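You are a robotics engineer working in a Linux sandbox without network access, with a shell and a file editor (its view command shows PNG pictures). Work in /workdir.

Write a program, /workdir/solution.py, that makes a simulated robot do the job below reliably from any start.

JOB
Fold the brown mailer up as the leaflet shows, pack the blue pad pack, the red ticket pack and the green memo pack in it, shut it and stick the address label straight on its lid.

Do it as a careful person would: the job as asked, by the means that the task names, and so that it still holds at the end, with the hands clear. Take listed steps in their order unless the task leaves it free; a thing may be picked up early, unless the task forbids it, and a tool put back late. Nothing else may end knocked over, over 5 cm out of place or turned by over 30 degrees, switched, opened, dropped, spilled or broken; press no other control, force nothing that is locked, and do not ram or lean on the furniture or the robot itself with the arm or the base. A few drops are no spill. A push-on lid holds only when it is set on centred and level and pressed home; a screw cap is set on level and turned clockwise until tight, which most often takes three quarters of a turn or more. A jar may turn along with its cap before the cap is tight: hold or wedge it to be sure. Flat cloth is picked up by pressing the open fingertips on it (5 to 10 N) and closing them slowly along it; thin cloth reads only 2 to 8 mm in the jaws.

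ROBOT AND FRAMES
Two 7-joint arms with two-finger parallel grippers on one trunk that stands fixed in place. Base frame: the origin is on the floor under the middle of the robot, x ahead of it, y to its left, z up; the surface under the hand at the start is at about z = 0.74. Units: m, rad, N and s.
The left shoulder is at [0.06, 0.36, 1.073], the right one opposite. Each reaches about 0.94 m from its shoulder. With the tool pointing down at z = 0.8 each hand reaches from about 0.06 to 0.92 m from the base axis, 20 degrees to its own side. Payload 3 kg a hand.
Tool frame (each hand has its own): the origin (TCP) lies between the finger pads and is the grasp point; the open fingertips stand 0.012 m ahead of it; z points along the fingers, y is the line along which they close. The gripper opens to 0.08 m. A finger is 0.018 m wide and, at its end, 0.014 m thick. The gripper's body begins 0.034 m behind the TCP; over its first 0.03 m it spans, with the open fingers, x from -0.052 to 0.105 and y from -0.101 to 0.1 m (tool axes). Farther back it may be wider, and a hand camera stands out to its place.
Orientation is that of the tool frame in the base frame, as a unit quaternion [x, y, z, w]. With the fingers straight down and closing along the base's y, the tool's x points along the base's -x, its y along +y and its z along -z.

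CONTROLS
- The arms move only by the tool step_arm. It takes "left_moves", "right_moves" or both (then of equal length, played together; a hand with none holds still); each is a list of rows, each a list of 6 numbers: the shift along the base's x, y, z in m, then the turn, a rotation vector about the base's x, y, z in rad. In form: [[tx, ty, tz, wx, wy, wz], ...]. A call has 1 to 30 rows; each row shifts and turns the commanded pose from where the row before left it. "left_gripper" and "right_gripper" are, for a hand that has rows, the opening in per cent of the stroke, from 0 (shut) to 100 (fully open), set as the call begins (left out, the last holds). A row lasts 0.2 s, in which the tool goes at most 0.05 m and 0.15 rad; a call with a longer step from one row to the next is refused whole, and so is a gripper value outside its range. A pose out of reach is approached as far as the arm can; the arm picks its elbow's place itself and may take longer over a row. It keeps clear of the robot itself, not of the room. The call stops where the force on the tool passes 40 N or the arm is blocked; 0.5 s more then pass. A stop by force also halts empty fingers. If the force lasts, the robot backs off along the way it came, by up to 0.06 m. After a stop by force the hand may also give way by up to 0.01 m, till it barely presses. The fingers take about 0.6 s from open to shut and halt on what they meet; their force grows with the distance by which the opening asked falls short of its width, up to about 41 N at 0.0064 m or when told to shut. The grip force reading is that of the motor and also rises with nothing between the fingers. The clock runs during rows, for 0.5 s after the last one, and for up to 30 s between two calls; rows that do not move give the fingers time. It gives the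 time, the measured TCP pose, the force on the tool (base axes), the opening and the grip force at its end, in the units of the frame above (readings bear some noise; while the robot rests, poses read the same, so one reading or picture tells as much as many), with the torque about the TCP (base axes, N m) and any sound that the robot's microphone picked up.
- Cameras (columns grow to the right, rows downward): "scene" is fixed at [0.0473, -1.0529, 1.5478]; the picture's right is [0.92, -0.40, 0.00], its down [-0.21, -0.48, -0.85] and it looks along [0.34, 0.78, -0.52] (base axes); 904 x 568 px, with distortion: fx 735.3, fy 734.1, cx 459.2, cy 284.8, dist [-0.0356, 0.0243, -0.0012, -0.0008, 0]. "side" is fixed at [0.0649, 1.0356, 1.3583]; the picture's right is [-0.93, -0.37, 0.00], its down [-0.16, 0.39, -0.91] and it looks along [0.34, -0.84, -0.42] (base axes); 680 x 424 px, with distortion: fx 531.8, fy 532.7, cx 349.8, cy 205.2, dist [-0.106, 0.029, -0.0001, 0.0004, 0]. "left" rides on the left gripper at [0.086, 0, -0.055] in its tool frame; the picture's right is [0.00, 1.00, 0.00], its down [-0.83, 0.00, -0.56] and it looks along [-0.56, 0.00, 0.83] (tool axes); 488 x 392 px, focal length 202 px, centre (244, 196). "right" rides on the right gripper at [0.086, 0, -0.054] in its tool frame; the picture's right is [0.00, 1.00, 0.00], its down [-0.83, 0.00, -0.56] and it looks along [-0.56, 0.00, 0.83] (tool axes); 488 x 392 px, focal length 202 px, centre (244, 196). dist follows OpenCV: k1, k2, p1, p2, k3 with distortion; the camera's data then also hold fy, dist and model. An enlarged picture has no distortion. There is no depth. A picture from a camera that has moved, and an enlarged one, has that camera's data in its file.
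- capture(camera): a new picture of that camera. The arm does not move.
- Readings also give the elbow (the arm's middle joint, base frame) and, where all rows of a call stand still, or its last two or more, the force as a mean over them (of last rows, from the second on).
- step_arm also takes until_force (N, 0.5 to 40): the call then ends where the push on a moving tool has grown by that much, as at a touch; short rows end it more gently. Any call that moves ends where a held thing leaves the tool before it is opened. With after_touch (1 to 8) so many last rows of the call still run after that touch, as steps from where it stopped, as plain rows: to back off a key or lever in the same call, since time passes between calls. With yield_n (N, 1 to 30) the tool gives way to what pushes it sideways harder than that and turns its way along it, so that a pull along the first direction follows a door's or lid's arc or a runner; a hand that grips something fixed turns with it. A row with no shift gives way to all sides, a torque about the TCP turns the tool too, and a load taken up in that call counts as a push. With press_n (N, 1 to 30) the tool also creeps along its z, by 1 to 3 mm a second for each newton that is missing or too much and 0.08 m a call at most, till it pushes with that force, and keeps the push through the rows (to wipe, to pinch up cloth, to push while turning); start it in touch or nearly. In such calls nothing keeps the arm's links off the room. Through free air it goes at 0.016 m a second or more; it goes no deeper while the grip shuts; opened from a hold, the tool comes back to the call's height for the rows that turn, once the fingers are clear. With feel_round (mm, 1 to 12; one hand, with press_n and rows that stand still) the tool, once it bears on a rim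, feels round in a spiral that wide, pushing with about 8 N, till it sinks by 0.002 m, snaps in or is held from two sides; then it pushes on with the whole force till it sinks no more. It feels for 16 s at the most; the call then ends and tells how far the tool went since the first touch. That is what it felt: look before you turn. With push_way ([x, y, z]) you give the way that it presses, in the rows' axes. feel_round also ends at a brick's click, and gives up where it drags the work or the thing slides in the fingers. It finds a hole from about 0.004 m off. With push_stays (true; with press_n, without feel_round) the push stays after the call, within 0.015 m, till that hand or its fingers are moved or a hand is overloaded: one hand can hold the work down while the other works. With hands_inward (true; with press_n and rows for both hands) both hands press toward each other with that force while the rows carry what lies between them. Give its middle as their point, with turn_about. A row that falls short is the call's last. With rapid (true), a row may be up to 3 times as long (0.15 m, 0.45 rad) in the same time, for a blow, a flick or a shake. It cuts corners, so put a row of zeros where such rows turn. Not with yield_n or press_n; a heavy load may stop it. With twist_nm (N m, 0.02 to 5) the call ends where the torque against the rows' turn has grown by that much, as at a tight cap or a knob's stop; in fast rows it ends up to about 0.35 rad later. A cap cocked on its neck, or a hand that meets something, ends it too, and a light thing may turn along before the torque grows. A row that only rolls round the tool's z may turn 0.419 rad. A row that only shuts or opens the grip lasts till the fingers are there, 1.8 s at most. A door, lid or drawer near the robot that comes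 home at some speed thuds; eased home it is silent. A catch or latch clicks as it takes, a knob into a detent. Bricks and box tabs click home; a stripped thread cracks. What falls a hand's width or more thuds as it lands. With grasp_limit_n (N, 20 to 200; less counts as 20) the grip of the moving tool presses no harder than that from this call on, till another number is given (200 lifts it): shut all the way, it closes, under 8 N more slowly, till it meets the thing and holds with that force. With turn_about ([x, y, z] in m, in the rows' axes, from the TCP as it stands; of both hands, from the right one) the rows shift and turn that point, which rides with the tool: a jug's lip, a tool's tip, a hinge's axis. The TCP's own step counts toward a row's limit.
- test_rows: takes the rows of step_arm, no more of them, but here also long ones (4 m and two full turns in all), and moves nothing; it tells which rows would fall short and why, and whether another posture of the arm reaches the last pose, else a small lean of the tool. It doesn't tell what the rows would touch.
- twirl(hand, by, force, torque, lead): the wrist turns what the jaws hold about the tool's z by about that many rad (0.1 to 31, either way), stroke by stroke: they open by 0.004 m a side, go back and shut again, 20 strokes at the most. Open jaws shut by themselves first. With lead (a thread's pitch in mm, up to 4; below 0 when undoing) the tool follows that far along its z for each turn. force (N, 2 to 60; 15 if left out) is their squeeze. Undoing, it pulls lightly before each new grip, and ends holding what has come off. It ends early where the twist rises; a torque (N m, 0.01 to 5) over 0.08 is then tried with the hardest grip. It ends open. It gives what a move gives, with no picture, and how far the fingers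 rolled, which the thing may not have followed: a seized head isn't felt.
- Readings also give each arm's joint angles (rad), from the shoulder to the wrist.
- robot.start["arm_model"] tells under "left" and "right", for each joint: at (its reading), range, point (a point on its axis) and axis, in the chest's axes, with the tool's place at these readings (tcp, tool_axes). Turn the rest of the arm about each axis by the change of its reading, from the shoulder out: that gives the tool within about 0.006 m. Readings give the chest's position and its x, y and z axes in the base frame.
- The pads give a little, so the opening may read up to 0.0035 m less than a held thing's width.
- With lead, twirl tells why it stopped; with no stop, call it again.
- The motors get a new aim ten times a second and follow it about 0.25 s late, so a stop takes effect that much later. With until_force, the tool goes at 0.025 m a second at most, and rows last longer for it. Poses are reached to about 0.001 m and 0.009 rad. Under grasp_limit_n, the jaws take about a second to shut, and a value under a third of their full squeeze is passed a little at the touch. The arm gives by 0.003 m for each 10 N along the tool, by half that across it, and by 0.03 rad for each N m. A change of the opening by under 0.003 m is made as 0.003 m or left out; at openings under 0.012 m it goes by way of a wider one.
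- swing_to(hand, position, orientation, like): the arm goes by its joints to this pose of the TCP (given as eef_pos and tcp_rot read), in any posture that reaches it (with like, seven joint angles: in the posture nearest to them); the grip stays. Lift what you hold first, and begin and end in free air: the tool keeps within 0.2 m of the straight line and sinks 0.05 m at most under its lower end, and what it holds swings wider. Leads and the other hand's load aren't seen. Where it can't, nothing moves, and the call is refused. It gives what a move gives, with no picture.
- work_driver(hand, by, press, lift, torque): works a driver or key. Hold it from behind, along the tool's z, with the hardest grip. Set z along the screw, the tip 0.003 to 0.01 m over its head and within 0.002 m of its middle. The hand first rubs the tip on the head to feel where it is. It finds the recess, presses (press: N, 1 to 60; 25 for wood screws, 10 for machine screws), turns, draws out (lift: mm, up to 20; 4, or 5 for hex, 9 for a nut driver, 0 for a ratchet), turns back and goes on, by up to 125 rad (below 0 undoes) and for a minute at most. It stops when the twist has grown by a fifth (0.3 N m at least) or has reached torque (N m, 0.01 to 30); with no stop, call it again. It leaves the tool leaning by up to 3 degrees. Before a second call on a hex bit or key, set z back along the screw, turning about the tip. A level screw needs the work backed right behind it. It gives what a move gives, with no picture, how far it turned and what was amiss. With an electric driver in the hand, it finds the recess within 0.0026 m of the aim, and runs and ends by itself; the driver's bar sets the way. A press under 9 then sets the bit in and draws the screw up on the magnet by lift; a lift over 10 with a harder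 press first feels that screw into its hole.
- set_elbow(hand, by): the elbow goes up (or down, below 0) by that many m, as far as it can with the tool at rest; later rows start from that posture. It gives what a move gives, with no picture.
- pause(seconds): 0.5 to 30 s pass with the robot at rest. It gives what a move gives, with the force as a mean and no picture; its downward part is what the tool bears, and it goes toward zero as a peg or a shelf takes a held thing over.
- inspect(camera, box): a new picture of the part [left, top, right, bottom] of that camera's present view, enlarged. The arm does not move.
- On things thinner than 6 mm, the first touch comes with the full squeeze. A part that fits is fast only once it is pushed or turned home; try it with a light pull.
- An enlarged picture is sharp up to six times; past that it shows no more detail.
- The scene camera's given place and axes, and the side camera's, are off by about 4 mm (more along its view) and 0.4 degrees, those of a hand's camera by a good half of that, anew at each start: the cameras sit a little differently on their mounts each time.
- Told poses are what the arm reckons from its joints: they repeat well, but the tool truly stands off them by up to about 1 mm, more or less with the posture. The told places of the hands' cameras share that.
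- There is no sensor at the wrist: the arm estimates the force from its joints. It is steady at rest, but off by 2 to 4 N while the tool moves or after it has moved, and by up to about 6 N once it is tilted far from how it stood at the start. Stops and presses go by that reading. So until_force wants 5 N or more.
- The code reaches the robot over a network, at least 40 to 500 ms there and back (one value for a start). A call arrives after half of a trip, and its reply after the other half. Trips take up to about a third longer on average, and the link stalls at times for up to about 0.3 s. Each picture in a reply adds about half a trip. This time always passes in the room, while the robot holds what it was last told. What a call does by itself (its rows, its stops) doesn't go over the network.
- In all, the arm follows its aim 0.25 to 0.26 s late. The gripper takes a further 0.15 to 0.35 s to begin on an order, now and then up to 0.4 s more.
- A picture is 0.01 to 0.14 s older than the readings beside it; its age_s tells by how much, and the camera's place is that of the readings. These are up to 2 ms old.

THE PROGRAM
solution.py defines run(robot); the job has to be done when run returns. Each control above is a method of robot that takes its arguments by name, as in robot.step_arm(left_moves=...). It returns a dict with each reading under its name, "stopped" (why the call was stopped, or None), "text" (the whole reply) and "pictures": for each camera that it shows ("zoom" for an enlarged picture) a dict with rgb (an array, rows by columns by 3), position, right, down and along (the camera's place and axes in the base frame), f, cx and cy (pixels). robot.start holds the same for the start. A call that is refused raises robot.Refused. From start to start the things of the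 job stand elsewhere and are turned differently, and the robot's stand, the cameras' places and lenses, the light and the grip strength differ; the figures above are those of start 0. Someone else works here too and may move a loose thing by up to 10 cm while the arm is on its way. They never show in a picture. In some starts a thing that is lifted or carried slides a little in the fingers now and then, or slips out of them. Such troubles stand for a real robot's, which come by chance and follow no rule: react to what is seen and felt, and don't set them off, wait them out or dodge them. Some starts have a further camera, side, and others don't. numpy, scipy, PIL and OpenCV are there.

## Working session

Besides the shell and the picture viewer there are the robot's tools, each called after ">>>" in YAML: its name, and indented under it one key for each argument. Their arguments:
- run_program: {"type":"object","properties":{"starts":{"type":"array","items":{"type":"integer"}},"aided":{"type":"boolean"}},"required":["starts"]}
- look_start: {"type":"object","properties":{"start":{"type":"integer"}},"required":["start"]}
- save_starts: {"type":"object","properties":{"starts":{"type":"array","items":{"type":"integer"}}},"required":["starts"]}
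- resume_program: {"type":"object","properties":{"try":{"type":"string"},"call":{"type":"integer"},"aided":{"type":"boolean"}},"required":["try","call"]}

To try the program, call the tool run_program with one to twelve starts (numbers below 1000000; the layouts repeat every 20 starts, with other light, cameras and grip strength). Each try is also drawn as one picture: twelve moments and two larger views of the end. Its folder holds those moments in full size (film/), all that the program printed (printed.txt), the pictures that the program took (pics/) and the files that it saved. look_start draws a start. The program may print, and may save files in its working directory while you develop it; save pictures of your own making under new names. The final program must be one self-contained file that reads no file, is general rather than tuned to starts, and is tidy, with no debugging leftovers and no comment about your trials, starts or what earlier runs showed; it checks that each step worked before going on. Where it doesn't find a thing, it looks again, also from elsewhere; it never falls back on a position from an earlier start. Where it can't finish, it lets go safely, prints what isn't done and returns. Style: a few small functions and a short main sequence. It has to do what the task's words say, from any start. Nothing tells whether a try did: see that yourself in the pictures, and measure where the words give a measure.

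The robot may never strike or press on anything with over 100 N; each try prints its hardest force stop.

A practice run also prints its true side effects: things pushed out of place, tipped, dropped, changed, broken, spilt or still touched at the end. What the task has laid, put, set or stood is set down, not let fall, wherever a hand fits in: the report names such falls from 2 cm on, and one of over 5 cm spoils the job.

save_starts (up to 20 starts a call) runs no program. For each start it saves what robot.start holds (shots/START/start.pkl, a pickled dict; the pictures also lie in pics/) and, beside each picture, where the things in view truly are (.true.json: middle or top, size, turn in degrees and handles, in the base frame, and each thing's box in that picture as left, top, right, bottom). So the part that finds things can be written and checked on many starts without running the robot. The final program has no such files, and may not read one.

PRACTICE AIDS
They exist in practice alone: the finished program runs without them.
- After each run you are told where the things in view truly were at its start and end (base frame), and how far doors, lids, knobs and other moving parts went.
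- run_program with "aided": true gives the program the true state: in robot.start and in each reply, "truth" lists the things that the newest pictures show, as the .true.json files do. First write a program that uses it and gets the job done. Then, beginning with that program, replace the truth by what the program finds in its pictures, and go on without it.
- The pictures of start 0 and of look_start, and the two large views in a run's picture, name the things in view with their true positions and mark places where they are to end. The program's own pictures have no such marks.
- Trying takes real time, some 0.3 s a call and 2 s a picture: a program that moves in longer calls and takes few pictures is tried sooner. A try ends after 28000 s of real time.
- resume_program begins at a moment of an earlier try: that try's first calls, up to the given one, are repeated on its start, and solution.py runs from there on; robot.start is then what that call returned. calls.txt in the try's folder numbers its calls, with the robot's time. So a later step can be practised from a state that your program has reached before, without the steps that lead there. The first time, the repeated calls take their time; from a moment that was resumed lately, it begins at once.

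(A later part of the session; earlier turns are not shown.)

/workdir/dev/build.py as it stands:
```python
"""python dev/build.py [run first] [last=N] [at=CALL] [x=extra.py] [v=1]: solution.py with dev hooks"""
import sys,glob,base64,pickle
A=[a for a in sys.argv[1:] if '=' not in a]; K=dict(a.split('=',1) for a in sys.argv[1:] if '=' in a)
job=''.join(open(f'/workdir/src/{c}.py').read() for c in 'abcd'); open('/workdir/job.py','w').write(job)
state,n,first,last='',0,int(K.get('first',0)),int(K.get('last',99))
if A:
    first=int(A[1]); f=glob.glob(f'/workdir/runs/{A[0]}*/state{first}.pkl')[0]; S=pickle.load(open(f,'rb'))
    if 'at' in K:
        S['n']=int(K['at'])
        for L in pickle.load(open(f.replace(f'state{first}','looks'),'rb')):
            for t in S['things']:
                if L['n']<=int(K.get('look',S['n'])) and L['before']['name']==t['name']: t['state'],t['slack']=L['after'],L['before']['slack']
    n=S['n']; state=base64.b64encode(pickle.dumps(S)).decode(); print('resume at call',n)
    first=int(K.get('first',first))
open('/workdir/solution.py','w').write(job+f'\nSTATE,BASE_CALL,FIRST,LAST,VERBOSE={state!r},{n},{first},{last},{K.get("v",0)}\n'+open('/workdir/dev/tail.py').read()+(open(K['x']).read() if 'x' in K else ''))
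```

>>> resume_program:
  try: "106_start140"
  call: 384

```text
start 140: the program ran to its end; ended at 1243 s after 179 calls; force stops 0; side effects: none; picture: runs/108_start140/film.png
truly, at the start (base frame, m): brown mailer middle [0.364, -0.102, 0.741], turned -110.0 degrees; blue pad pack middle [0.436, 0.201, 0.748], turned 97.0 degrees; brown mailer inside top [0.367, -0.104, 0.743], turned -110.0 degrees; red ticket pack middle [0.604, 0.192, 0.748], turned 84.0 degrees; green memo pack middle [0.326, 0.205, 0.748], turned 75.0 degrees; address label middle [0.532, -0.34, 0.816], turned -80.0 degrees; label feeder middle [0.584, -0.33, 0.777], turned -80.0 degrees; brown mailer tuck flap middle [0.603, -0.188, 0.741], turned to -0.0 degrees (shut 90.0, open 0.0); brown mailer lid middle [0.526, -0.161, 0.741], turned to -0.0 degrees (shut 90.0, open 0.0); brown mailer right lid wing middle [0.492, -0.253, 0.741], turned to 0.0 degrees (shut 90.0, open 0.0); brown mailer left lid wing middle [0.558, -0.068, 0.741], turned to 0.0 degrees (shut 90.0, open 0.0); brown mailer back wall middle [0.446, -0.132, 0.741], turned to -0.0 degrees (shut 90.0, open 0.0); mailer leaflet middle [0.866, -0.062, 0.873], turned -86.0 degrees; brown mailer right back ear middle [0.409, -0.228, 0.741], turned to 0.0 degrees (shut 90.0, open 0.0); brown mailer left back ear middle [0.479, -0.035, 0.741], turned to 0.0 degrees (shut 90.0, open 0.0); brown mailer left inner wall middle [0.43, 0.082, 0.741], turned to -0.0 degrees (shut 90.0, open 0.0)
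truly, at the end (base frame, m): brown mailer middle [0.486, -0.017, 0.741], turned -91.0 degrees; blue pad pack middle [0.488, -0.023, 0.751], turned -89.0 degrees; brown mailer inside top [0.49, -0.017, 0.743], turned -91.0 degrees; red ticket pack middle [0.487, -0.017, 0.767], turned 89.0 degrees; green memo pack middle [0.486, -0.013, 0.783], turned 89.0 degrees; address label middle [0.532, -0.34, 0.816], turned -80.0 degrees; label feeder middle [0.584, -0.33, 0.777], turned -80.0 degrees; brown mailer left wall top middle [0.487, 0.063, 0.813], turned to 87.0 degrees (shut 90.0, open 0.0); brown mailer right wall top middle [0.485, -0.097, 0.813], turned to 89.0 degrees (shut 90.0, open 0.0); brown mailer left outer wall middle [0.487, 0.066, 0.777], turned to 89.6 degrees (shut 90.0, open 0.0); brown mailer left lid wing middle [0.489, 0.055, 0.786], turned to 89.1 degrees (shut 90.0, open 0.0); brown mailer right outer wall middle [0.485, -0.101, 0.777], turned to 89.6 degrees (shut 90.0, open 0.0); brown mailer right lid wing middle [0.487, -0.089, 0.786], turned to 90.9 degrees (shut 90.0, open 0.0); brown mailer left front ear middle [0.458, 0.063, 0.776], turned to 89.5 degrees (shut 90.0, open 0.0); brown mailer left inner wall middle [0.487, 0.059, 0.778], turned to 92.4 degrees (shut 90.0, open 0.0); brown mailer right front ear middle [0.456, -0.097, 0.776], turned to 89.6 degrees (shut 90.0, open 0.0)
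truly, parts that move: brown mailer tuck flap turns from 90 (shut) to 0 (open) degrees: -0 at the start, -0 to 114.4 on the way, 90.3 at the end; brown mailer lid turns from 90 (shut) to 0 (open) degrees: -0 at the start, -102.3 to 89.4 on the way, 89.4 at the end; brown mailer right lid wing turns from 90 (shut) to 0 (open) degrees: 0 at the start, -12.8 to 164.8 on the way, 90.9 at the end; brown mailer left lid wing turns from 90 (shut) to 0 (open) degrees: 0 at the start, -1.5 to 157.8 on the way, 89.1 at the end; brown mailer back wall turns from 90 (shut) to 0 (open) degrees: -0 at the start, -0 to 145.4 on the way, 90.8 at the end; brown mailer right back ear turns from 90 (shut) to 0 (open) degrees: 0 at the start, -20.8 to 167.5 on the way, 90 at the end; brown mailer left back ear turns from 90 (shut) to 0 (open) degrees: 0 at the start, -20.8 to 153.5 on the way, 89.5 at the end; brown mailer left inner wall turns from 90 (shut) to 0 (open) degrees: -0 at the start, -0 to 111.1 on the way, 92.4 at the end
403 908s pin_rim brown [486.9 -16.8  -0.5] q1.00 s0.77 
   #405 pin_rim touch [2, 3] 
 #408 914s put_in brown [487.3 -16.4  -0.5] q1.00 s0.64 
 #408 914s put_in blue [687.6 212.  -89.3] q1.00 s0.75
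 #411 922s fetch blue [678.  153.  -89.5] q0.99 s0.67
put the packs in: the blue pad pack has been moved
   #415 let_go right F [-1.3 -2.3 16. ]
 #419 941s locate_all brown [478.6 -14.9  -1.4] q1.00 s0.75 
 #419 941s locate_all blue [675.1 154.3 -89.6] q1.00 s0.83
 #419 941s locate_all red [559.3 258.8   0.2] q1.00 s0.75
 #419 941s locate_all green [330.6 229.6  66.9] q0.93 s0.75
  place [486.  -44.   -7.5]
 #423 948s hold_front brown [477.7 -15.4  -1.1] q0.99 s0.77 
 #430 959s action brown [485.7 -43.3  -7.5] q1.00 s0.68 
 #436 973s pin_rim brown [487.1 -42.8  -7.9] q0.99 s0.73 
   #438 pin_rim touch [2, 2] 
 #441 980s put_in brown [487.3 -42.6  -8. ] q0.99 s0.71 
 #441 980s put_in blue [674.9 154.5 -89.4] q1.00 s0.83
 #445 989s fetch blue [677.4 151.4 -89.3] q1.00 s0.75
 #458 1019s put_in brown [487.8 -42.3  -7.8] q1.00 s0.79 
 #458 1019s put_in red [559.2 258.9   0.3] q1.00 s0.75
 #461 1025s fetch red [560.7 260.   -0.7] q1.00 s0.58
   #466 stow stopped in row 5 (left hand): the held thing left the tool; the commanded pose is now the  []
put the packs in: the red ticket pack is not in the fingers
   #472 let_go right F [-1.5 -1.5 19.3]
 #476 1057s locate_all brown [487.5 -40.2  -8.1] q1.00 s0.89 
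 #476 1057s locate_all red [558.3 241.9  12.2] q1.00 s0.75
 #476 1057s locate_all green [330.5 229.7  67.1] q1.00 s0.83
  place [486. -20.   0.]
 #479 1062s hold_front brown [486.5 -41.1  -7.9] q0.99 s0.84 
 #486 1074s action brown [484.7 -18.9   0.2] q1.00 s0.79 
 #492 1089s pin_rim brown [486.8 -17.7  -0.7] q1.00 s0.75 
   #494 pin_rim touch [2, 3] 
 #497 1095s put_in brown [487.  -17.8  -0.7] q0.99 s0.79 
 #497 1095s put_in red [558.1 242.   12.3] q1.00 s0.83
 #501 1103s fetch red [560.2 242.9  12.4] q1.00 s0.58
 #514 1130s put_in brown [486.8 -17.3  -0.8] q1.00 s0.73 
 #514 1130s put_in green [330.5 229.8  67. ] q1.00 s0.67
 #518 1137s fetch green [329.7 231.5  67.3] q1.00 s0.75
== 9 shut the lid #531 1166s cpu 17
 #533 1166s shut_lid brown [486.4 -17.6  -0.7] q1.00 s0.77 
 #536 1174s pin_rim brown [486.5 -17.3  -0.6] q1.00 s0.73 
   #538 pin_rim touch [3, 3] 
 #541 1180s work brown [486.5 -17.2  -0.7] q1.00 s0.71 
 #552 1217s crease brown [486.4 -17.   -0.4] q0.99 s0.88 lid=30
 #561 1238s crease brown [486.8 -17.2  -0.4] q1.00 s0.98 lid=91
END #563 1243s cpu 21
```

```bash
cd /workdir && export OMP_NUM_THREADS=1 OPENBLAS_NUM_THREADS=1; python dev/build.py && python -c "import ast;ast.parse(open('solution.py').read())" && awk 'length>120' job.py | wc -l; tail -3 solution.py | cut -c1-100; grep -c SETUP solution.py
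```

```text
0
        if not bench.rehearsing: probe(bench, hand, str(sys._getframe(1).f_lineno), **k)
        return r
    hand.go = probed
2
```

>>> run_program:
  starts: [141,142,143,144,145,153,154,157,160,167,168,170]

```text
start 141: the program ran to its end; ended at 1486 s after 592 calls; force stops 0; side effects: none; picture: runs/109_start141/film.png
truly, at the start (base frame, m): brown mailer middle [0.408, -0.011, 0.741], turned -88.0 degrees; blue pad pack middle [0.54, 0.321, 0.748], turned -169.0 degrees; brown mailer inside top [0.412, -0.011, 0.743], turned -88.0 degrees; red ticket pack middle [0.585, 0.218, 0.748], turned -166.0 degrees; green memo pack middle [0.34, 0.358, 0.748], turned 65.0 degrees; address label middle [0.501, -0.231, 0.816], turned -75.0 degrees; brown mailer left inner wall middle [0.399, 0.185, 0.741], turned to -0.0 degrees (shut 90.0, open 0.0); brown mailer left wall top middle [0.401, 0.147, 0.741], turned to -0.0 degrees (shut 90.0, open 0.0); brown mailer right outer wall middle [0.413, -0.13, 0.741], turned to -0.0 degrees (shut 90.0, open 0.0); brown mailer front wall middle [0.321, -0.015, 0.741], turned to 0.0 degrees (shut 90.0, open 0.0); brown mailer back wall middle [0.495, -0.007, 0.741], turned to -0.0 degrees (shut 90.0, open 0.0); brown mailer right front ear middle [0.327, -0.117, 0.741], turned to -0.0 degrees (shut 90.0, open 0.0); brown mailer right back ear middle [0.497, -0.11, 0.741], turned to 0.0 degrees (shut 90.0, open 0.0); brown mailer right wall top middle [0.414, -0.169, 0.741], turned to -0.0 degrees (shut 90.0, open 0.0); brown mailer left back ear middle [0.489, 0.095, 0.741], turned to 0.0 degrees (shut 90.0, open 0.0); brown mailer left outer wall middle [0.403, 0.108, 0.741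], turned to -0.0 degrees (shut 90.0, open 0.0)
truly, at the end (base frame, m): brown mailer middle [0.501, 0.018, 0.741], turned -97.0 degrees; blue pad pack middle [0.499, 0.017, 0.751], turned -98.0 degrees; brown mailer inside top [0.505, 0.018, 0.743], turned -97.0 degrees; red ticket pack middle [0.5, 0.019, 0.767], turned -98.0 degrees; green memo pack middle [0.501, 0.021, 0.783], turned 82.0 degrees; address label middle [0.502, -0.001, 0.812], turned -98.0 degrees; label feeder middle [0.552, -0.217, 0.777], turned -75.0 degrees; brown mailer right wall top middle [0.491, -0.061, 0.813], turned to 84.6 degrees (shut 90.0, open 0.0); brown mailer left wall top middle [0.511, 0.098, 0.813], turned to 86.2 degrees (shut 90.0, open 0.0); brown mailer right outer wall middle [0.49, -0.065, 0.777], turned to 89.6 degrees (shut 90.0, open 0.0); brown mailer right lid wing middle [0.494, -0.054, 0.784], turned to 89.2 degrees (shut 90.0, open 0.0); brown mailer left front ear middle [0.482, 0.101, 0.776], turned to 89.5 degrees (shut 90.0, open 0.0); brown mailer right inner wall middle [0.491, -0.058, 0.779], turned to 94.8 degrees (shut 90.0, open 0.0); brown mailer right back ear middle [0.518, -0.065, 0.775], turned to 90.0 degrees (shut 90.0, open 0.0); brown mailer right front ear middle [0.462, -0.057, 0.776], turned to 89.7 degrees (shut 90.0, open 0.0); brown mailer left outer wall middle [0.512, 0.101, 0.777], turned to 89.6 degrees (shut 90.0, open 0.0)
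truly, parts that move: brown mailer left inner wall turns from 90 (shut) to 0 (open) degrees: -0 at the start, -0 to 110.8 on the way, 93.2 at the end; brown mailer left wall top turns from 90 (shut) to 0 (open) degrees: -0 at the start, -0 to 91.3 on the way, 86.2 at the end; brown mailer right outer wall turns from 90 (shut) to 0 (open) degrees: -0 at the start, -0 to 90.4 on the way, 89.6 at the end; brown mailer front wall turns from 90 (shut) to 0 (open) degrees: 0 at the start, 0 to 139.8 on the way, 89.4 at the end; brown mailer back wall turns from 90 (shut) to 0 (open) degrees: -0 at the start, -0 to 145.9 on the way, 91 at the end; brown mailer right front ear turns from 90 (shut) to 0 (open) degrees: -0 at the start, -9.8 to 155.3 on the way, 89.7 at the end; brown mailer right back ear turns from 90 (shut) to 0 (open) degrees: 0 at the start, -22.2 to 168.1 on the way, 90 at the end; brown mailer right wall top turns from 90 (shut) to 0 (open) degrees: -0 at the start, -0.5 to 99.3 on the way, 84.6 at the end
make room: the red ticket pack has been moved
 #69 172s make_room green NOT FOUND [410. 400.   0.] q0.00 s0.54
END #592 1485s cpu 94

start 142: the program ran to its end; ended at 1359 s after 565 calls; force stops 0; side effects: none; picture: runs/109_start142/film.png
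truly, at the start (base frame, m): brown mailer middle [0.443, 0.019, 0.741], turned -109.0 degrees; blue pad pack middle [0.642, 0.255, 0.748], turned 174.0 degrees; brown mailer inside top [0.447, 0.018, 0.743], turned -109.0 degrees; red ticket pack middle [0.639, 0.142, 0.748], turned -17.0 degrees; green memo pack middle [0.401, 0.231, 0.748], turned -96.0 degrees; address label middle [0.655, -0.303, 0.816], turned -58.0 degrees; label feeder middle [0.7, -0.275, 0.777], turned -58.0 degrees; brown mailer right lid wing middle [0.574, -0.129, 0.741], turned to 0.0 degrees (shut 90.0, open 0.0); brown mailer tuck flap middle [0.683, -0.063, 0.741], turned to -0.0 degrees (shut 90.0, open 0.0); brown mailer left inner wall middle [0.506, 0.204, 0.741], turned to -0.0 degrees (shut 90.0, open 0.0); brown mailer left wall top middle [0.494, 0.168, 0.741], turned to -0.0 degrees (shut 90.0, open 0.0); brown mailer lid middle [0.606, -0.037, 0.741], turned to -0.0 degrees (shut 90.0, open 0.0); brown mailer left outer wall middle [0.482, 0.132, 0.741], turned to -0.0 degrees (shut 90.0, open 0.0); brown mailer left front ear middle [0.395, 0.144, 0.741], turned to -0.0 degrees (shut 90.0, open 0.0); brown mailer right back ear middle [0.491, -0.106, 0.741], turned to 0.0 degrees (shut 90.0, open 0.0); brown mailer back wall middle [0.525, -0.009, 0.741], turned to -0.0 degrees (shut 90.0, open 0.0)
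truly, at the end (base frame, m): brown mailer middle [0.503, 0.006, 0.741], turned -90.0 degrees; blue pad pack middle [0.503, 0.005, 0.751], turned -90.0 degrees; brown mailer inside top [0.507, 0.006, 0.743], turned -90.0 degrees; red ticket pack middle [0.503, 0.004, 0.767], turned 90.0 degrees; green memo pack middle [0.503, 0.01, 0.783], turned 90.0 degrees; address label middle [0.506, -0.014, 0.812], turned -90.0 degrees; brown mailer right wall top middle [0.503, -0.075, 0.813], turned to 86.6 degrees (shut 90.0, open 0.0); brown mailer left wall top middle [0.502, 0.086, 0.813], turned to 87.0 degrees (shut 90.0, open 0.0); brown mailer right outer wall middle [0.503, -0.078, 0.777], turned to 89.6 degrees (shut 90.0, open 0.0); brown mailer right front ear middle [0.474, -0.075, 0.776], turned to 89.6 degrees (shut 90.0, open 0.0); brown mailer left outer wall middle [0.502, 0.089, 0.777], turned to 89.6 degrees (shut 90.0, open 0.0); brown mailer right lid wing middle [0.506, -0.066, 0.784], turned to 90.8 degrees (shut 90.0, open 0.0); brown mailer right inner wall middle [0.503, -0.071, 0.778], turned to 92.8 degrees (shut 90.0, open 0.0); brown mailer left front ear middle [0.473, 0.085, 0.776], turned to 89.5 degrees (shut 90.0, open 0.0); brown mailer left lid wing middle [0.505, 0.078, 0.784], turned to 89.3 degrees (shut 90.0, open 0.0); brown mailer left inner wall middle [0.502, 0.082, 0.778], turned to 92.4 degrees (shut 90.0, open 0.0)
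truly, parts that move: brown mailer right lid wing turns from 90 (shut) to 0 (open) degrees: 0 at the start, -11.3 to 163.6 on the way, 90.8 at the end; brown mailer tuck flap turns from 90 (shut) to 0 (open) degrees: -0 at the start, -0 to 114.3 on the way, 88.1 at the end; brown mailer left inner wall turns from 90 (shut) to 0 (open) degrees: -0 at the start, -0 to 113.4 on the way, 92.4 at the end; brown mailer left wall top turns from 90 (shut) to 0 (open) degrees: -0 at the start, -0 to 94.2 on the way, 87 at the end; brown mailer lid turns from 90 (shut) to 0 (open) degrees: -0 at the start, -102.4 to 91.5 on the way, 91.5 at the end; brown mailer left outer wall turns from 90 (shut) to 0 (open) degrees: -0 at the start, -0 to 90.3 on the way, 89.6 at the end; brown mailer left front ear turns from 90 (shut) to 0 (open) degrees: -0 at the start, -8.5 to 153.6 on the way, 89.5 at the end; brown mailer right back ear turns from 90 (shut) to 0 (open) degrees: 0 at the start, -20.3 to 165.6 on the way, 89.7 at the end
END #565 1358s cpu 76

start 143: the program ran to its end; ended at 1296 s after 551 calls; force stops 0; side effects: none; picture: runs/109_start143/film.png
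truly, at the start (base frame, m): brown mailer middle [0.373, -0.021, 0.741], turned -95.0 degrees; blue pad pack middle [0.555, 0.289, 0.748], turned 167.0 degrees; brown mailer inside top [0.377, -0.021, 0.743], turned -95.0 degrees; red ticket pack middle [0.641, 0.172, 0.748], turned -15.0 degrees; green memo pack middle [0.341, 0.314, 0.748], turned 158.0 degrees; address label middle [0.529, -0.271, 0.816], turned -108.0 degrees; label feeder middle [0.579, -0.288, 0.777], turned -108.0 degrees; brown mailer right lid wing middle [0.534, -0.135, 0.741], turned to 0.0 degrees (shut 90.0, open 0.0); brown mailer right back ear middle [0.448, -0.131, 0.741], turned to 0.0 degrees (shut 90.0, open 0.0); brown mailer lid middle [0.544, -0.037, 0.741], turned to -0.0 degrees (shut 90.0, open 0.0); brown mailer tuck flap middle [0.625, -0.045, 0.741], turned to -0.0 degrees (shut 90.0, open 0.0); brown mailer right wall top middle [0.358, -0.178, 0.741], turned to -0.0 degrees (shut 90.0, open 0.0); brown mailer right inner wall middle [0.354, -0.216, 0.741], turned to -0.0 degrees (shut 90.0, open 0.0); brown mailer back wall middle [0.459, -0.029, 0.741], turned to -0.0 degrees (shut 90.0, open 0.0); brown mailer right outer wall middle [0.361, -0.139, 0.741], turned to -0.0 degrees (shut 90.0, open 0.0); brown mailer left inner wall middle [0.391, 0.174, 0.741], turned to -0.0 degrees (shut 90.0, open 0.0)
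truly, at the end (base frame, m): brown mailer middle [0.502, 0.003, 0.741], turned -98.0 degrees; blue pad pack middle [0.503, 0.005, 0.751], turned -98.0 degrees; brown mailer inside top [0.506, 0.002, 0.743], turned -98.0 degrees; red ticket pack middle [0.503, 0.005, 0.767], turned 82.0 degrees; green memo pack middle [0.504, 0.007, 0.783], turned 82.0 degrees; address label middle [0.503, -0.017, 0.812], turned -99.0 degrees; label feeder middle [0.579, -0.288, 0.777], turned -109.0 degrees; brown mailer right wall top middle [0.491, -0.076, 0.813], turned to 86.0 degrees (shut 90.0, open 0.0); brown mailer left wall top middle [0.514, 0.082, 0.813], turned to 87.8 degrees (shut 90.0, open 0.0); brown mailer right outer wall middle [0.49, -0.08, 0.777], turned to 89.6 degrees (shut 90.0, open 0.0); brown mailer left front ear middle [0.485, 0.086, 0.776], turned to 89.5 degrees (shut 90.0, open 0.0); brown mailer right lid wing middle [0.494, -0.069, 0.784], turned to 89.7 degrees (shut 90.0, open 0.0); brown mailer left outer wall middle [0.514, 0.086, 0.777], turned to 89.6 degrees (shut 90.0, open 0.0); brown mailer right inner wall middle [0.491, -0.073, 0.778], turned to 93.4 degrees (shut 90.0, open 0.0); brown mailer right back ear middle [0.519, -0.08, 0.775], turned to 90.0 degrees (shut 90.0, open 0.0); brown mailer right front ear middle [0.462, -0.072, 0.776], turned to 89.6 degrees (shut 90.0, open 0.0)
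truly, parts that move: brown mailer right lid wing turns from 90 (shut) to 0 (open) degrees: 0 at the start, -12.6 to 161.4 on the way, 89.7 at the end; brown mailer right back ear turns from 90 (shut) to 0 (open) degrees: 0 at the start, -18.7 to 169 on the way, 90 at the end; brown mailer lid turns from 90 (shut) to 0 (open) degrees: -0 at the start, -102.6 to 91.5 on the way, 91.5 at the end; brown mailer tuck flap turns from 90 (shut) to 0 (open) degrees: -0 at the start, -0 to 113.8 on the way, 88.1 at the end; brown mailer right wall top turns from 90 (shut) to 0 (open) degrees: -0 at the start, -0.5 to 98.8 on the way, 86 at the end; brown mailer right inner wall turns from 90 (shut) to 0 (open) degrees: -0 at the start, -0 to 118.1 on the way, 93.4 at the end; brown mailer back wall turns from 90 (shut) to 0 (open) degrees: -0 at the start, -0 to 144.6 on the way, 91 at the end; brown mailer right outer wall turns from 90 (shut) to 0 (open) degrees: -0 at the start, -0 to 90.4 on the way, 89.6 at the end
END #551 1295s cpu 76

start 144: the program ran to its end; ended at 1409 s after 580 calls; force stops 0; side effects: none; picture: runs/109_start144/film.png
truly, at the start (base frame, m): brown mailer middle [0.526, 0.002, 0.741], turned -77.0 degrees; blue pad pack middle [0.634, 0.336, 0.748], turned -149.0 degrees; brown mailer inside top [0.529, 0.003, 0.743], turned -77.0 degrees; red ticket pack middle [0.63, 0.238, 0.748], turned 179.0 degrees; green memo pack middle [0.443, 0.35, 0.748], turned -125.0 degrees; address label middle [0.632, -0.226, 0.816], turned -82.0 degrees; brown mailer left inner wall middle [0.481, 0.193, 0.741], turned to -0.0 degrees (shut 90.0, open 0.0); brown mailer left wall top middle [0.49, 0.156, 0.741], turned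 to -0.0 degrees (shut 90.0, open 0.0); brown mailer left outer wall middle [0.499, 0.118, 0.741], turned to -0.0 degrees (shut 90.0, open 0.0); brown mailer right wall top middle [0.562, -0.151, 0.741], turned to -0.0 degrees (shut 90.0, open 0.0); brown mailer right front ear middle [0.466, -0.117, 0.741], turned to -0.0 degrees (shut 90.0, open 0.0); brown mailer right outer wall middle [0.553, -0.114, 0.741], turned to -0.0 degrees (shut 90.0, open 0.0); brown mailer right inner wall middle [0.57, -0.188, 0.741], turned to -0.0 degrees (shut 90.0, open 0.0); brown mailer left front ear middle [0.419, 0.083, 0.741], turned to -0.0 degrees (shut 90.0, open 0.0); brown mailer left back ear middle [0.585, 0.122, 0.741], turned to 0.0 degrees (shut 90.0, open 0.0); label feeder middle [0.685, -0.219, 0.777], turned -82.0 degrees
truly, at the end (base frame, m): brown mailer middle [0.502, 0.0, 0.741], turned -91.0 degrees; blue pad pack middle [0.501, -0.001, 0.751], turned -90.0 degrees; brown mailer inside top [0.506, 0.0, 0.743], turned -91.0 degrees; red ticket pack middle [0.502, 0.001, 0.767], turned -90.0 degrees; green memo pack middle [0.502, 0.003, 0.783], turned -91.0 degrees; address label middle [0.505, -0.02, 0.812], turned -91.0 degrees; brown mailer left wall top middle [0.503, 0.081, 0.813], turned to 87.2 degrees (shut 90.0, open 0.0); brown mailer right wall top middle [0.501, -0.08, 0.813], turned to 84.1 degrees (shut 90.0, open 0.0); brown mailer left outer wall middle [0.503, 0.084, 0.777], turned to 89.6 degrees (shut 90.0, open 0.0); brown mailer right outer wall middle [0.501, -0.083, 0.777], turned to 89.7 degrees (shut 90.0, open 0.0); brown mailer left front ear middle [0.474, 0.081, 0.776], turned to 89.5 degrees (shut 90.0, open 0.0); brown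 mailer right front ear middle [0.471, -0.079, 0.776], turned to 89.7 degrees (shut 90.0, open 0.0); brown mailer left lid wing middle [0.505, 0.072, 0.784], turned to 90.9 degrees (shut 90.0, open 0.0); brown mailer left inner wall middle [0.503, 0.077, 0.778], turned to 92.2 degrees (shut 90.0, open 0.0); brown mailer right lid wing middle [0.503, -0.07, 0.784], turned to 92.4 degrees (shut 90.0, open 0.0); brown mailer right inner wall middle [0.501, -0.076, 0.779], turned to 95.3 degrees (shut 90.0, open 0.0)
truly, parts that move: brown mailer left inner wall turns from 90 (shut) to 0 (open) degrees: -0 at the start, -0 to 119.7 on the way, 92.2 at the end; brown mailer left wall top turns from 90 (shut) to 0 (open) degrees: -0 at the start, -0 to 92.8 on the way, 87.2 at the end; brown mailer left outer wall turns from 90 (shut) to 0 (open) degrees: -0 at the start, -0 to 90.4 on the way, 89.6 at the end; brown mailer right wall top turns from 90 (shut) to 0 (open) degrees: -0 at the start, -0.4 to 98.6 on the way, 84.1 at the end; brown mailer right front ear turns from 90 (shut) to 0 (open) degrees: -0 at the start, -12.6 to 155.4 on the way, 89.7 at the end; brown mailer right outer wall turns from 90 (shut) to 0 (open) degrees: -0 at the start, -0 to 90.4 on the way, 89.7 at the end; brown mailer right inner wall turns from 90 (shut) to 0 (open) degrees: -0 at the start, -0 to 119 on the way, 95.3 at the end; brown mailer left front ear turns from 90 (shut) to 0 (open) degrees: -0 at the start, -12.6 to 151.3 on the way, 89.5 at the end
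 #368 930s slide blue NOT FOUND [633.9 356.7  31.1] q0.71 s0.00
   #398 stow stopped in row 8 (left hand): the held thing left the tool; the commanded pose is now the  []
put the packs in: the red ticket pack is not in the fingers
END #580 1408s cpu 96

start 145: the program ran to its end; ended at 1297 s after 530 calls; force stops 0; side effects: none; picture: runs/109_start145/film.png
truly, at the start (base frame, m): brown mailer middle [0.409, 0.103, 0.741], turned -94.0 degrees; blue pad pack middle [0.614, 0.412, 0.748], turned -138.0 degrees; brown mailer inside top [0.413, 0.103, 0.743], turned -94.0 degrees; red ticket pack middle [0.605, 0.283, 0.748], turned 180.0 degrees; green memo pack middle [0.392, 0.375, 0.748], turned 18.0 degrees; address label middle [0.56, -0.188, 0.816], turned -75.0 degrees; brown mailer right back ear middle [0.487, -0.005, 0.741], turned to 0.0 degrees (shut 90.0, open 0.0); brown mailer right wall top middle [0.398, -0.054, 0.741], turned to -0.0 degrees (shut 90.0, open 0.0); brown mailer right outer wall middle [0.401, -0.015, 0.741], turned to -0.0 degrees (shut 90.0, open 0.0); brown mailer right inner wall middle [0.396, -0.092, 0.741], turned to -0.0 degrees (shut 90.0, open 0.0); brown mailer right lid wing middle [0.574, -0.006, 0.741], turned to 0.0 degrees (shut 90.0, open 0.0); label feeder middle [0.611, -0.174, 0.777], turned -75.0 degrees; brown mailer back wall middle [0.496, 0.097, 0.741], turned to -0.0 degrees (shut 90.0, open 0.0); brown mailer lid middle [0.581, 0.092, 0.741], turned to -0.0 degrees (shut 90.0, open 0.0); brown mailer right front ear middle [0.317, 0.006, 0.741], turned to -0.0 degrees (shut 90.0, open 0.0); brown mailer front wall middle [0.322, 0.109, 0.741], turned to 0.0 degrees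 (shut 90.0, open 0.0)
truly, at the end (base frame, m): brown mailer middle [0.502, -0.005, 0.741], turned -91.0 degrees; blue pad pack middle [0.501, -0.006, 0.751], turned -92.0 degrees; brown mailer inside top [0.506, -0.006, 0.743], turned -91.0 degrees; red ticket pack middle [0.502, -0.005, 0.767], turned -91.0 degrees; green memo pack middle [0.503, -0.002, 0.783], turned 88.0 degrees; address label middle [0.5, -0.022, 0.812], turned -89.0 degrees; brown mailer right wall top middle [0.5, -0.086, 0.813], turned to 88.9 degrees (shut 90.0, open 0.0); brown mailer left wall top middle [0.504, 0.075, 0.813], turned to 82.9 degrees (shut 90.0, open 0.0); label feeder middle [0.611, -0.174, 0.777], turned -75.0 degrees; brown mailer right outer wall middle [0.5, -0.089, 0.777], turned to 89.6 degrees (shut 90.0, open 0.0); brown mailer right front ear middle [0.471, -0.085, 0.776], turned to 89.8 degrees (shut 90.0, open 0.0); brown mailer right lid wing middle [0.502, -0.077, 0.784], turned to 90.2 degrees (shut 90.0, open 0.0); brown mailer right inner wall middle [0.5, -0.082, 0.778], turned to 90.5 degrees (shut 90.0, open 0.0); brown mailer left outer wall middle [0.504, 0.078, 0.777], turned to 89.7 degrees (shut 90.0, open 0.0); brown mailer left front ear middle [0.475, 0.075, 0.776], turned to 89.5 degrees (shut 90.0, open 0.0); brown mailer left lid wing middle [0.506, 0.067, 0.784], turned to 89.3 degrees (shut 90.0, open 0.0)
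truly, parts that move: brown mailer right back ear turns from 90 (shut) to 0 (open) degrees: 0 at the start, -18.8 to 167.6 on the way, 90 at the end; brown mailer right wall top turns from 90 (shut) to 0 (open) degrees: -0 at the start, -0.4 to 98.8 on the way, 88.9 at the end; brown mailer right outer wall turns from 90 (shut) to 0 (open) degrees: -0 at the start, -0 to 90.4 on the way, 89.6 at the end; brown mailer right inner wall turns from 90 (shut) to 0 (open) degrees: -0 at the start, -0 to 111.5 on the way, 90.5 at the end; brown mailer right lid wing turns from 90 (shut) to 0 (open) degrees: 0 at the start, -12.6 to 161.5 on the way, 90.2 at the end; brown mailer back wall turns from 90 (shut) to 0 (open) degrees: -0 at the start, -0 to 144.6 on the way, 91.1 at the end; brown mailer lid turns from 90 (shut) to 0 (open) degrees: -0 at the start, -102.2 to 91.5 on the way, 91.5 at the end; brown mailer right front ear turns from 90 (shut) to 0 (open) degrees: -0 at the start, -11.2 to 156.5 on the way, 89.8 at the end
END #530 1296s cpu 82

start 153: the program ran to its end; ended at 1530 s after 591 calls; force stops 0; side effects: none; picture: runs/109_start153/film.png
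truly, at the start (base frame, m): brown mailer middle [0.482, -0.123, 0.741], turned -90.0 degrees; blue pad pack middle [0.568, 0.219, 0.748], turned 45.0 degrees; brown mailer inside top [0.486, -0.123, 0.743], turned -90.0 degrees; red ticket pack middle [0.665, 0.099, 0.748], turned -166.0 degrees; green memo pack middle [0.38, 0.184, 0.748], turned 84.0 degrees; address label middle [0.566, -0.334, 0.816], turned -83.0 degrees; label feeder middle [0.619, -0.328, 0.777], turned -83.0 degrees; brown mailer right back ear middle [0.567, -0.226, 0.741], turned to 0.0 degrees (shut 90.0, open 0.0); brown mailer right inner wall middle [0.481, -0.319, 0.741], turned to -0.0 degrees (shut 90.0, open 0.0); brown mailer right wall top middle [0.481, -0.281, 0.741], turned to -0.0 degrees (shut 90.0, open 0.0); brown mailer right lid wing middle [0.653, -0.222, 0.741], turned to 0.0 degrees (shut 90.0, open 0.0); brown mailer right outer wall middle [0.482, -0.242, 0.741], turned to -0.0 degrees (shut 90.0, open 0.0); brown mailer left inner wall middle [0.483, 0.073, 0.741], turned to -0.0 degrees (shut 90.0, open 0.0); brown mailer back wall middle [0.569, -0.123, 0.741], turned to -0.0 degrees (shut 90.0, open 0.0); brown mailer left wall top middle [0.483, 0.035, 0.741], turned to -0.0 degrees (shut 90.0, open 0.0); brown mailer lid middle [0.655, -0.124, 0.741], turned to -0.0 degrees (shut 90.0, open 0.0)
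truly, at the end (base frame, m): brown mailer middle [0.504, -0.001, 0.741], turned -91.0 degrees; blue pad pack middle [0.504, 0.0, 0.751], turned 90.0 degrees; brown mailer inside top [0.508, -0.001, 0.743], turned -91.0 degrees; red ticket pack middle [0.503, 0.0, 0.767], turned -91.0 degrees; green memo pack middle [0.505, 0.002, 0.783], turned 89.0 degrees; address label middle [0.507, -0.021, 0.812], turned -90.0 degrees; label feeder middle [0.619, -0.328, 0.777], turned -83.0 degrees; brown mailer right wall top middle [0.503, -0.081, 0.813], turned to 87.1 degrees (shut 90.0, open 0.0); brown mailer left wall top middle [0.505, 0.079, 0.813], turned to 88.7 degrees (shut 90.0, open 0.0); brown mailer right outer wall middle [0.503, -0.085, 0.777], turned to 89.6 degrees (shut 90.0, open 0.0); brown mailer right front ear middle [0.474, -0.081, 0.776], turned to 89.5 degrees (shut 90.0, open 0.0); brown mailer right lid wing middle [0.506, -0.073, 0.784], turned to 90.2 degrees (shut 90.0, open 0.0); brown mailer left outer wall middle [0.505, 0.082, 0.777], turned to 89.6 degrees (shut 90.0, open 0.0); brown mailer right inner wall middle [0.503, -0.078, 0.778], turned to 92.3 degrees (shut 90.0, open 0.0); brown mailer left front ear middle [0.476, 0.079, 0.776], turned to 89.5 degrees (shut 90.0, open 0.0); brown mailer left lid wing middle [0.507, 0.071, 0.784], turned to 90.1 degrees (shut 90.0, open 0.0)
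truly, parts that move: brown mailer right back ear turns from 90 (shut) to 0 (open) degrees: 0 at the start, -18.9 to 166.7 on the way, 89.8 at the end; brown mailer right inner wall turns from 90 (shut) to 0 (open) degrees: -0 at the start, -0 to 119.3 on the way, 92.3 at the end; brown mailer right wall top turns from 90 (shut) to 0 (open) degrees: -0 at the start, -0.5 to 98.6 on the way, 87.1 at the end; brown mailer right lid wing turns from 90 (shut) to 0 (open) degrees: 0 at the start, -12.8 to 163.3 on the way, 90.2 at the end; brown mailer right outer wall turns from 90 (shut) to 0 (open) degrees: -0 at the start, -0 to 90.4 on the way, 89.6 at the end; brown mailer left inner wall turns from 90 (shut) to 0 (open) degrees: -0 at the start, -0 to 111.7 on the way, 90.7 at the end; brown mailer back wall turns from 90 (shut) to 0 (open) degrees: -0 at the start, -0 to 144.7 on the way, 91.1 at the end; brown mailer left wall top turns from 90 (shut) to 0 (open) degrees: -0 at the start, -0 to 92.2 on the way, 88.7 at the end
put the packs in: the red ticket pack has been moved
END #591 1529s cpu 87

start 154: the program ran to its end; ended at 1357 s after 573 calls; force stops 1, the hardest at 40 N; side effects: none; picture: runs/109_start154/film.png
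truly, at the start (base frame, m): brown mailer middle [0.396, 0.057, 0.741], turned -75.0 degrees; blue pad pack middle [0.64, 0.353, 0.748], turned 23.0 degrees; brown mailer inside top [0.4, 0.058, 0.743], turned -75.0 degrees; red ticket pack middle [0.596, 0.253, 0.748], turned 165.0 degrees; green memo pack middle [0.391, 0.344, 0.748], turned 71.0 degrees; address label middle [0.574, -0.165, 0.816], turned -111.0 degrees; brown mailer right back ear middle [0.505, -0.02, 0.741], turned to 0.0 degrees (shut 90.0, open 0.0); brown mailer right lid wing middle [0.587, 0.007, 0.741], turned to 0.0 degrees (shut 90.0, open 0.0); brown mailer back wall middle [0.48, 0.08, 0.741], turned to -0.0 degrees (shut 90.0, open 0.0); brown mailer right outer wall middle [0.427, -0.058, 0.741], turned to -0.0 degrees (shut 90.0, open 0.0); brown mailer lid middle [0.563, 0.102, 0.741], turned to -0.0 degrees (shut 90.0, open 0.0); label feeder middle [0.624, -0.184, 0.777], turned -111.0 degrees; brown mailer right wall top middle [0.437, -0.095, 0.741], turned to -0.0 degrees (shut 90.0, open 0.0); brown mailer right inner wall middle [0.447, -0.132, 0.741], turned to -0.0 degrees (shut 90.0, open 0.0); brown mailer left inner wall middle [0.346, 0.246, 0.741], turned to -0.0 degrees (shut 90.0, open 0.0); brown mailer left lid wing middle [0.537, 0.197, 0.741], turned to 0.0 degrees (shut 90.0, open 0.0)
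truly, at the end (base frame, m): brown mailer middle [0.504, 0.026, 0.741], turned -93.0 degrees; blue pad pack middle [0.504, 0.02, 0.751], turned 86.0 degrees; brown mailer inside top [0.508, 0.026, 0.743], turned -93.0 degrees; red ticket pack middle [0.504, 0.028, 0.767], turned -94.0 degrees; green memo pack middle [0.504, 0.028, 0.783], turned 86.0 degrees; address label middle [0.503, 0.007, 0.812], turned -94.0 degrees; brown mailer right wall top middle [0.499, -0.054, 0.813], turned to 86.8 degrees (shut 90.0, open 0.0); label feeder middle [0.624, -0.184, 0.777], turned -112.0 degrees; brown mailer left wall top middle [0.509, 0.106, 0.813], turned to 81.4 degrees (shut 90.0, open 0.0); brown mailer right outer wall middle [0.499, -0.057, 0.777], turned to 89.6 degrees (shut 90.0, open 0.0); brown mailer left front ear middle [0.48, 0.108, 0.776], turned to 89.5 degrees (shut 90.0, open 0.0); brown mailer left outer wall middle [0.509, 0.11, 0.777], turned to 89.7 degrees (shut 90.0, open 0.0); brown mailer right lid wing middle [0.502, -0.046, 0.784], turned to 89.2 degrees (shut 90.0, open 0.0); brown mailer right front ear middle [0.47, -0.052, 0.776], turned to 89.6 degrees (shut 90.0, open 0.0); brown mailer right inner wall middle [0.5, -0.05, 0.778], turned to 92.6 degrees (shut 90.0, open 0.0); brown mailer left lid wing middle [0.51, 0.098, 0.784], turned to 89.7 degrees (shut 90.0, open 0.0)
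truly, parts that move: brown mailer right back ear turns from 90 (shut) to 0 (open) degrees: 0 at the start, -20.9 to 169.1 on the way, 89.9 at the end; brown mailer right lid wing turns from 90 (shut) to 0 (open) degrees: 0 at the start, -12 to 160.8 on the way, 89.2 at the end; brown mailer back wall turns from 90 (shut) to 0 (open) degrees: -0 at the start, -0 to 145.4 on the way, 91.1 at the end; brown mailer right outer wall turns from 90 (shut) to 0 (open) degrees: -0 at the start, -0 to 90.3 on the way, 89.6 at the end; brown mailer lid turns from 90 (shut) to 0 (open) degrees: -0 at the start, -102.3 to 91.5 on the way, 91.5 at the end; brown mailer right wall top turns from 90 (shut) to 0 (open) degrees: -0 at the start, -0.4 to 98.8 on the way, 86.8 at the end; brown mailer right inner wall turns from 90 (shut) to 0 (open) degrees: -0 at the start, -0 to 110.5 on the way, 92.6 at the end; brown mailer left inner wall turns from 90 (shut) to 0 (open) degrees: -0 at the start, -0 to 110.6 on the way, 98 at the end
   #293 fold_wing stopped in row 20 (left hand): the arm was blocked (arm near the other arm); the commanded []
fold the right wing: right hand: stopped in row 20 (left hand): the arm was blocked (arm near the other arm); the commanded pose is now the measured one
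   #386 drag_pack stopped in row 21 (left hand): the force on the tool passed its limit at 40 N (the reading []
END #573 1356s cpu 91

start 157: the program ran to its end; ended at 1389 s after 624 calls; force stops 0; side effects: none; picture: runs/109_start157/film.png
truly, at the start (base frame, m): brown mailer middle [0.378, -0.078, 0.741], turned -77.0 degrees; blue pad pack middle [0.481, 0.238, 0.748], turned 97.0 degrees; brown mailer inside top [0.382, -0.077, 0.743], turned -77.0 degrees; red ticket pack middle [0.626, 0.241, 0.748], turned -139.0 degrees; green memo pack middle [0.359, 0.246, 0.748], turned -127.0 degrees; address label middle [0.51, -0.332, 0.816], turned -68.0 degrees; mailer leaflet middle [0.821, -0.083, 0.873], turned -80.0 degrees; label feeder middle [0.559, -0.312, 0.777], turned -68.0 degrees; brown mailer right lid wing middle [0.568, -0.133, 0.741], turned to 0.0 degrees (shut 90.0, open 0.0); brown mailer right back ear middle [0.485, -0.158, 0.741], turned to 0.0 degrees (shut 90.0, open 0.0); brown mailer tuck flap middle [0.625, -0.019, 0.741], turned to -0.0 degrees (shut 90.0, open 0.0); brown mailer left lid wing middle [0.522, 0.058, 0.741], turned to 0.0 degrees (shut 90.0, open 0.0); brown mailer lid middle [0.546, -0.038, 0.741], turned to -0.0 degrees (shut 90.0, open 0.0); brown mailer left back ear middle [0.437, 0.042, 0.741], turned to 0.0 degrees (shut 90.0, open 0.0); brown mailer left inner wall middle [0.333, 0.113, 0.741], turned to -0.0 degrees (shut 90.0, open 0.0); brown mailer right inner wall middle [0.424, -0.268, 0.741], turned to -0.0 degrees (shut 90.0, open 0.0)
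truly, at the end (base frame, m): brown mailer middle [0.502, 0.004, 0.741], turned -99.0 degrees; blue pad pack middle [0.502, 0.0, 0.751], turned -98.0 degrees; brown mailer inside top [0.506, 0.003, 0.743], turned -99.0 degrees; red ticket pack middle [0.503, 0.001, 0.767], turned -98.0 degrees; green memo pack middle [0.503, 0.004, 0.783], turned -98.0 degrees; address label middle [0.499, -0.016, 0.812], turned -98.0 degrees; label feeder middle [0.559, -0.312, 0.777], turned -68.0 degrees; brown mailer right wall top middle [0.49, -0.076, 0.813], turned to 85.3 degrees (shut 90.0, open 0.0); brown mailer left wall top middle [0.514, 0.083, 0.813], turned to 87.7 degrees (shut 90.0, open 0.0); brown mailer right outer wall middle [0.489, -0.079, 0.777], turned to 89.6 degrees (shut 90.0, open 0.0); brown mailer left front ear middle [0.485, 0.087, 0.776], turned to 89.5 degrees (shut 90.0, open 0.0); brown mailer right lid wing middle [0.493, -0.068, 0.784], turned to 91.1 degrees (shut 90.0, open 0.0); brown mailer right inner wall middle [0.49, -0.072, 0.778], turned to 94.1 degrees (shut 90.0, open 0.0); brown mailer left outer wall middle [0.514, 0.086, 0.777], turned to 89.6 degrees (shut 90.0, open 0.0); brown mailer right back ear middle [0.518, -0.08, 0.775], turned to 90.0 degrees (shut 90.0, open 0.0); brown mailer right front ear middle [0.461, -0.071, 0.776], turned to 89.5 degrees (shut 90.0, open 0.0)
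truly, parts that move: brown mailer right lid wing turns from 90 (shut) to 0 (open) degrees: 0 at the start, -13 to 164.8 on the way, 91.1 at the end; brown mailer right back ear turns from 90 (shut) to 0 (open) degrees: 0 at the start, -21.4 to 168.7 on the way, 90 at the end; brown mailer tuck flap turns from 90 (shut) to 0 (open) degrees: -0 at the start, -0 to 115.2 on the way, 88.1 at the end; brown mailer left lid wing turns from 90 (shut) to 0 (open) degrees: 0 at the start, -0.8 to 165.9 on the way, 92 at the end; brown mailer lid turns from 90 (shut) to 0 (open) degrees: -0 at the start, -102.3 to 91.5 on the way, 91.5 at the end; brown mailer left back ear turns from 90 (shut) to 0 (open) degrees: 0 at the start, -21.4 to 151.4 on the way, 89.5 at the end; brown mailer left inner wall turns from 90 (shut) to 0 (open) degrees: -0 at the start, -0 to 111.5 on the way, 91.7 at the end; brown mailer right inner wall turns from 90 (shut) to 0 (open) degrees: -0 at the start, -0 to 118.2 on the way, 94.1 at the end
   #34 set_down stopped in row 8 (left hand): the held thing left the tool; the commanded pose is now the  []
make room: the red ticket pack is not in the fingers
make room: the red ticket pack has been moved
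END #624 1389s cpu 97

start 160: the program ran to its end; ended at 1251 s after 550 calls; force stops 0; side effects: none; picture: runs/109_start160/film.png
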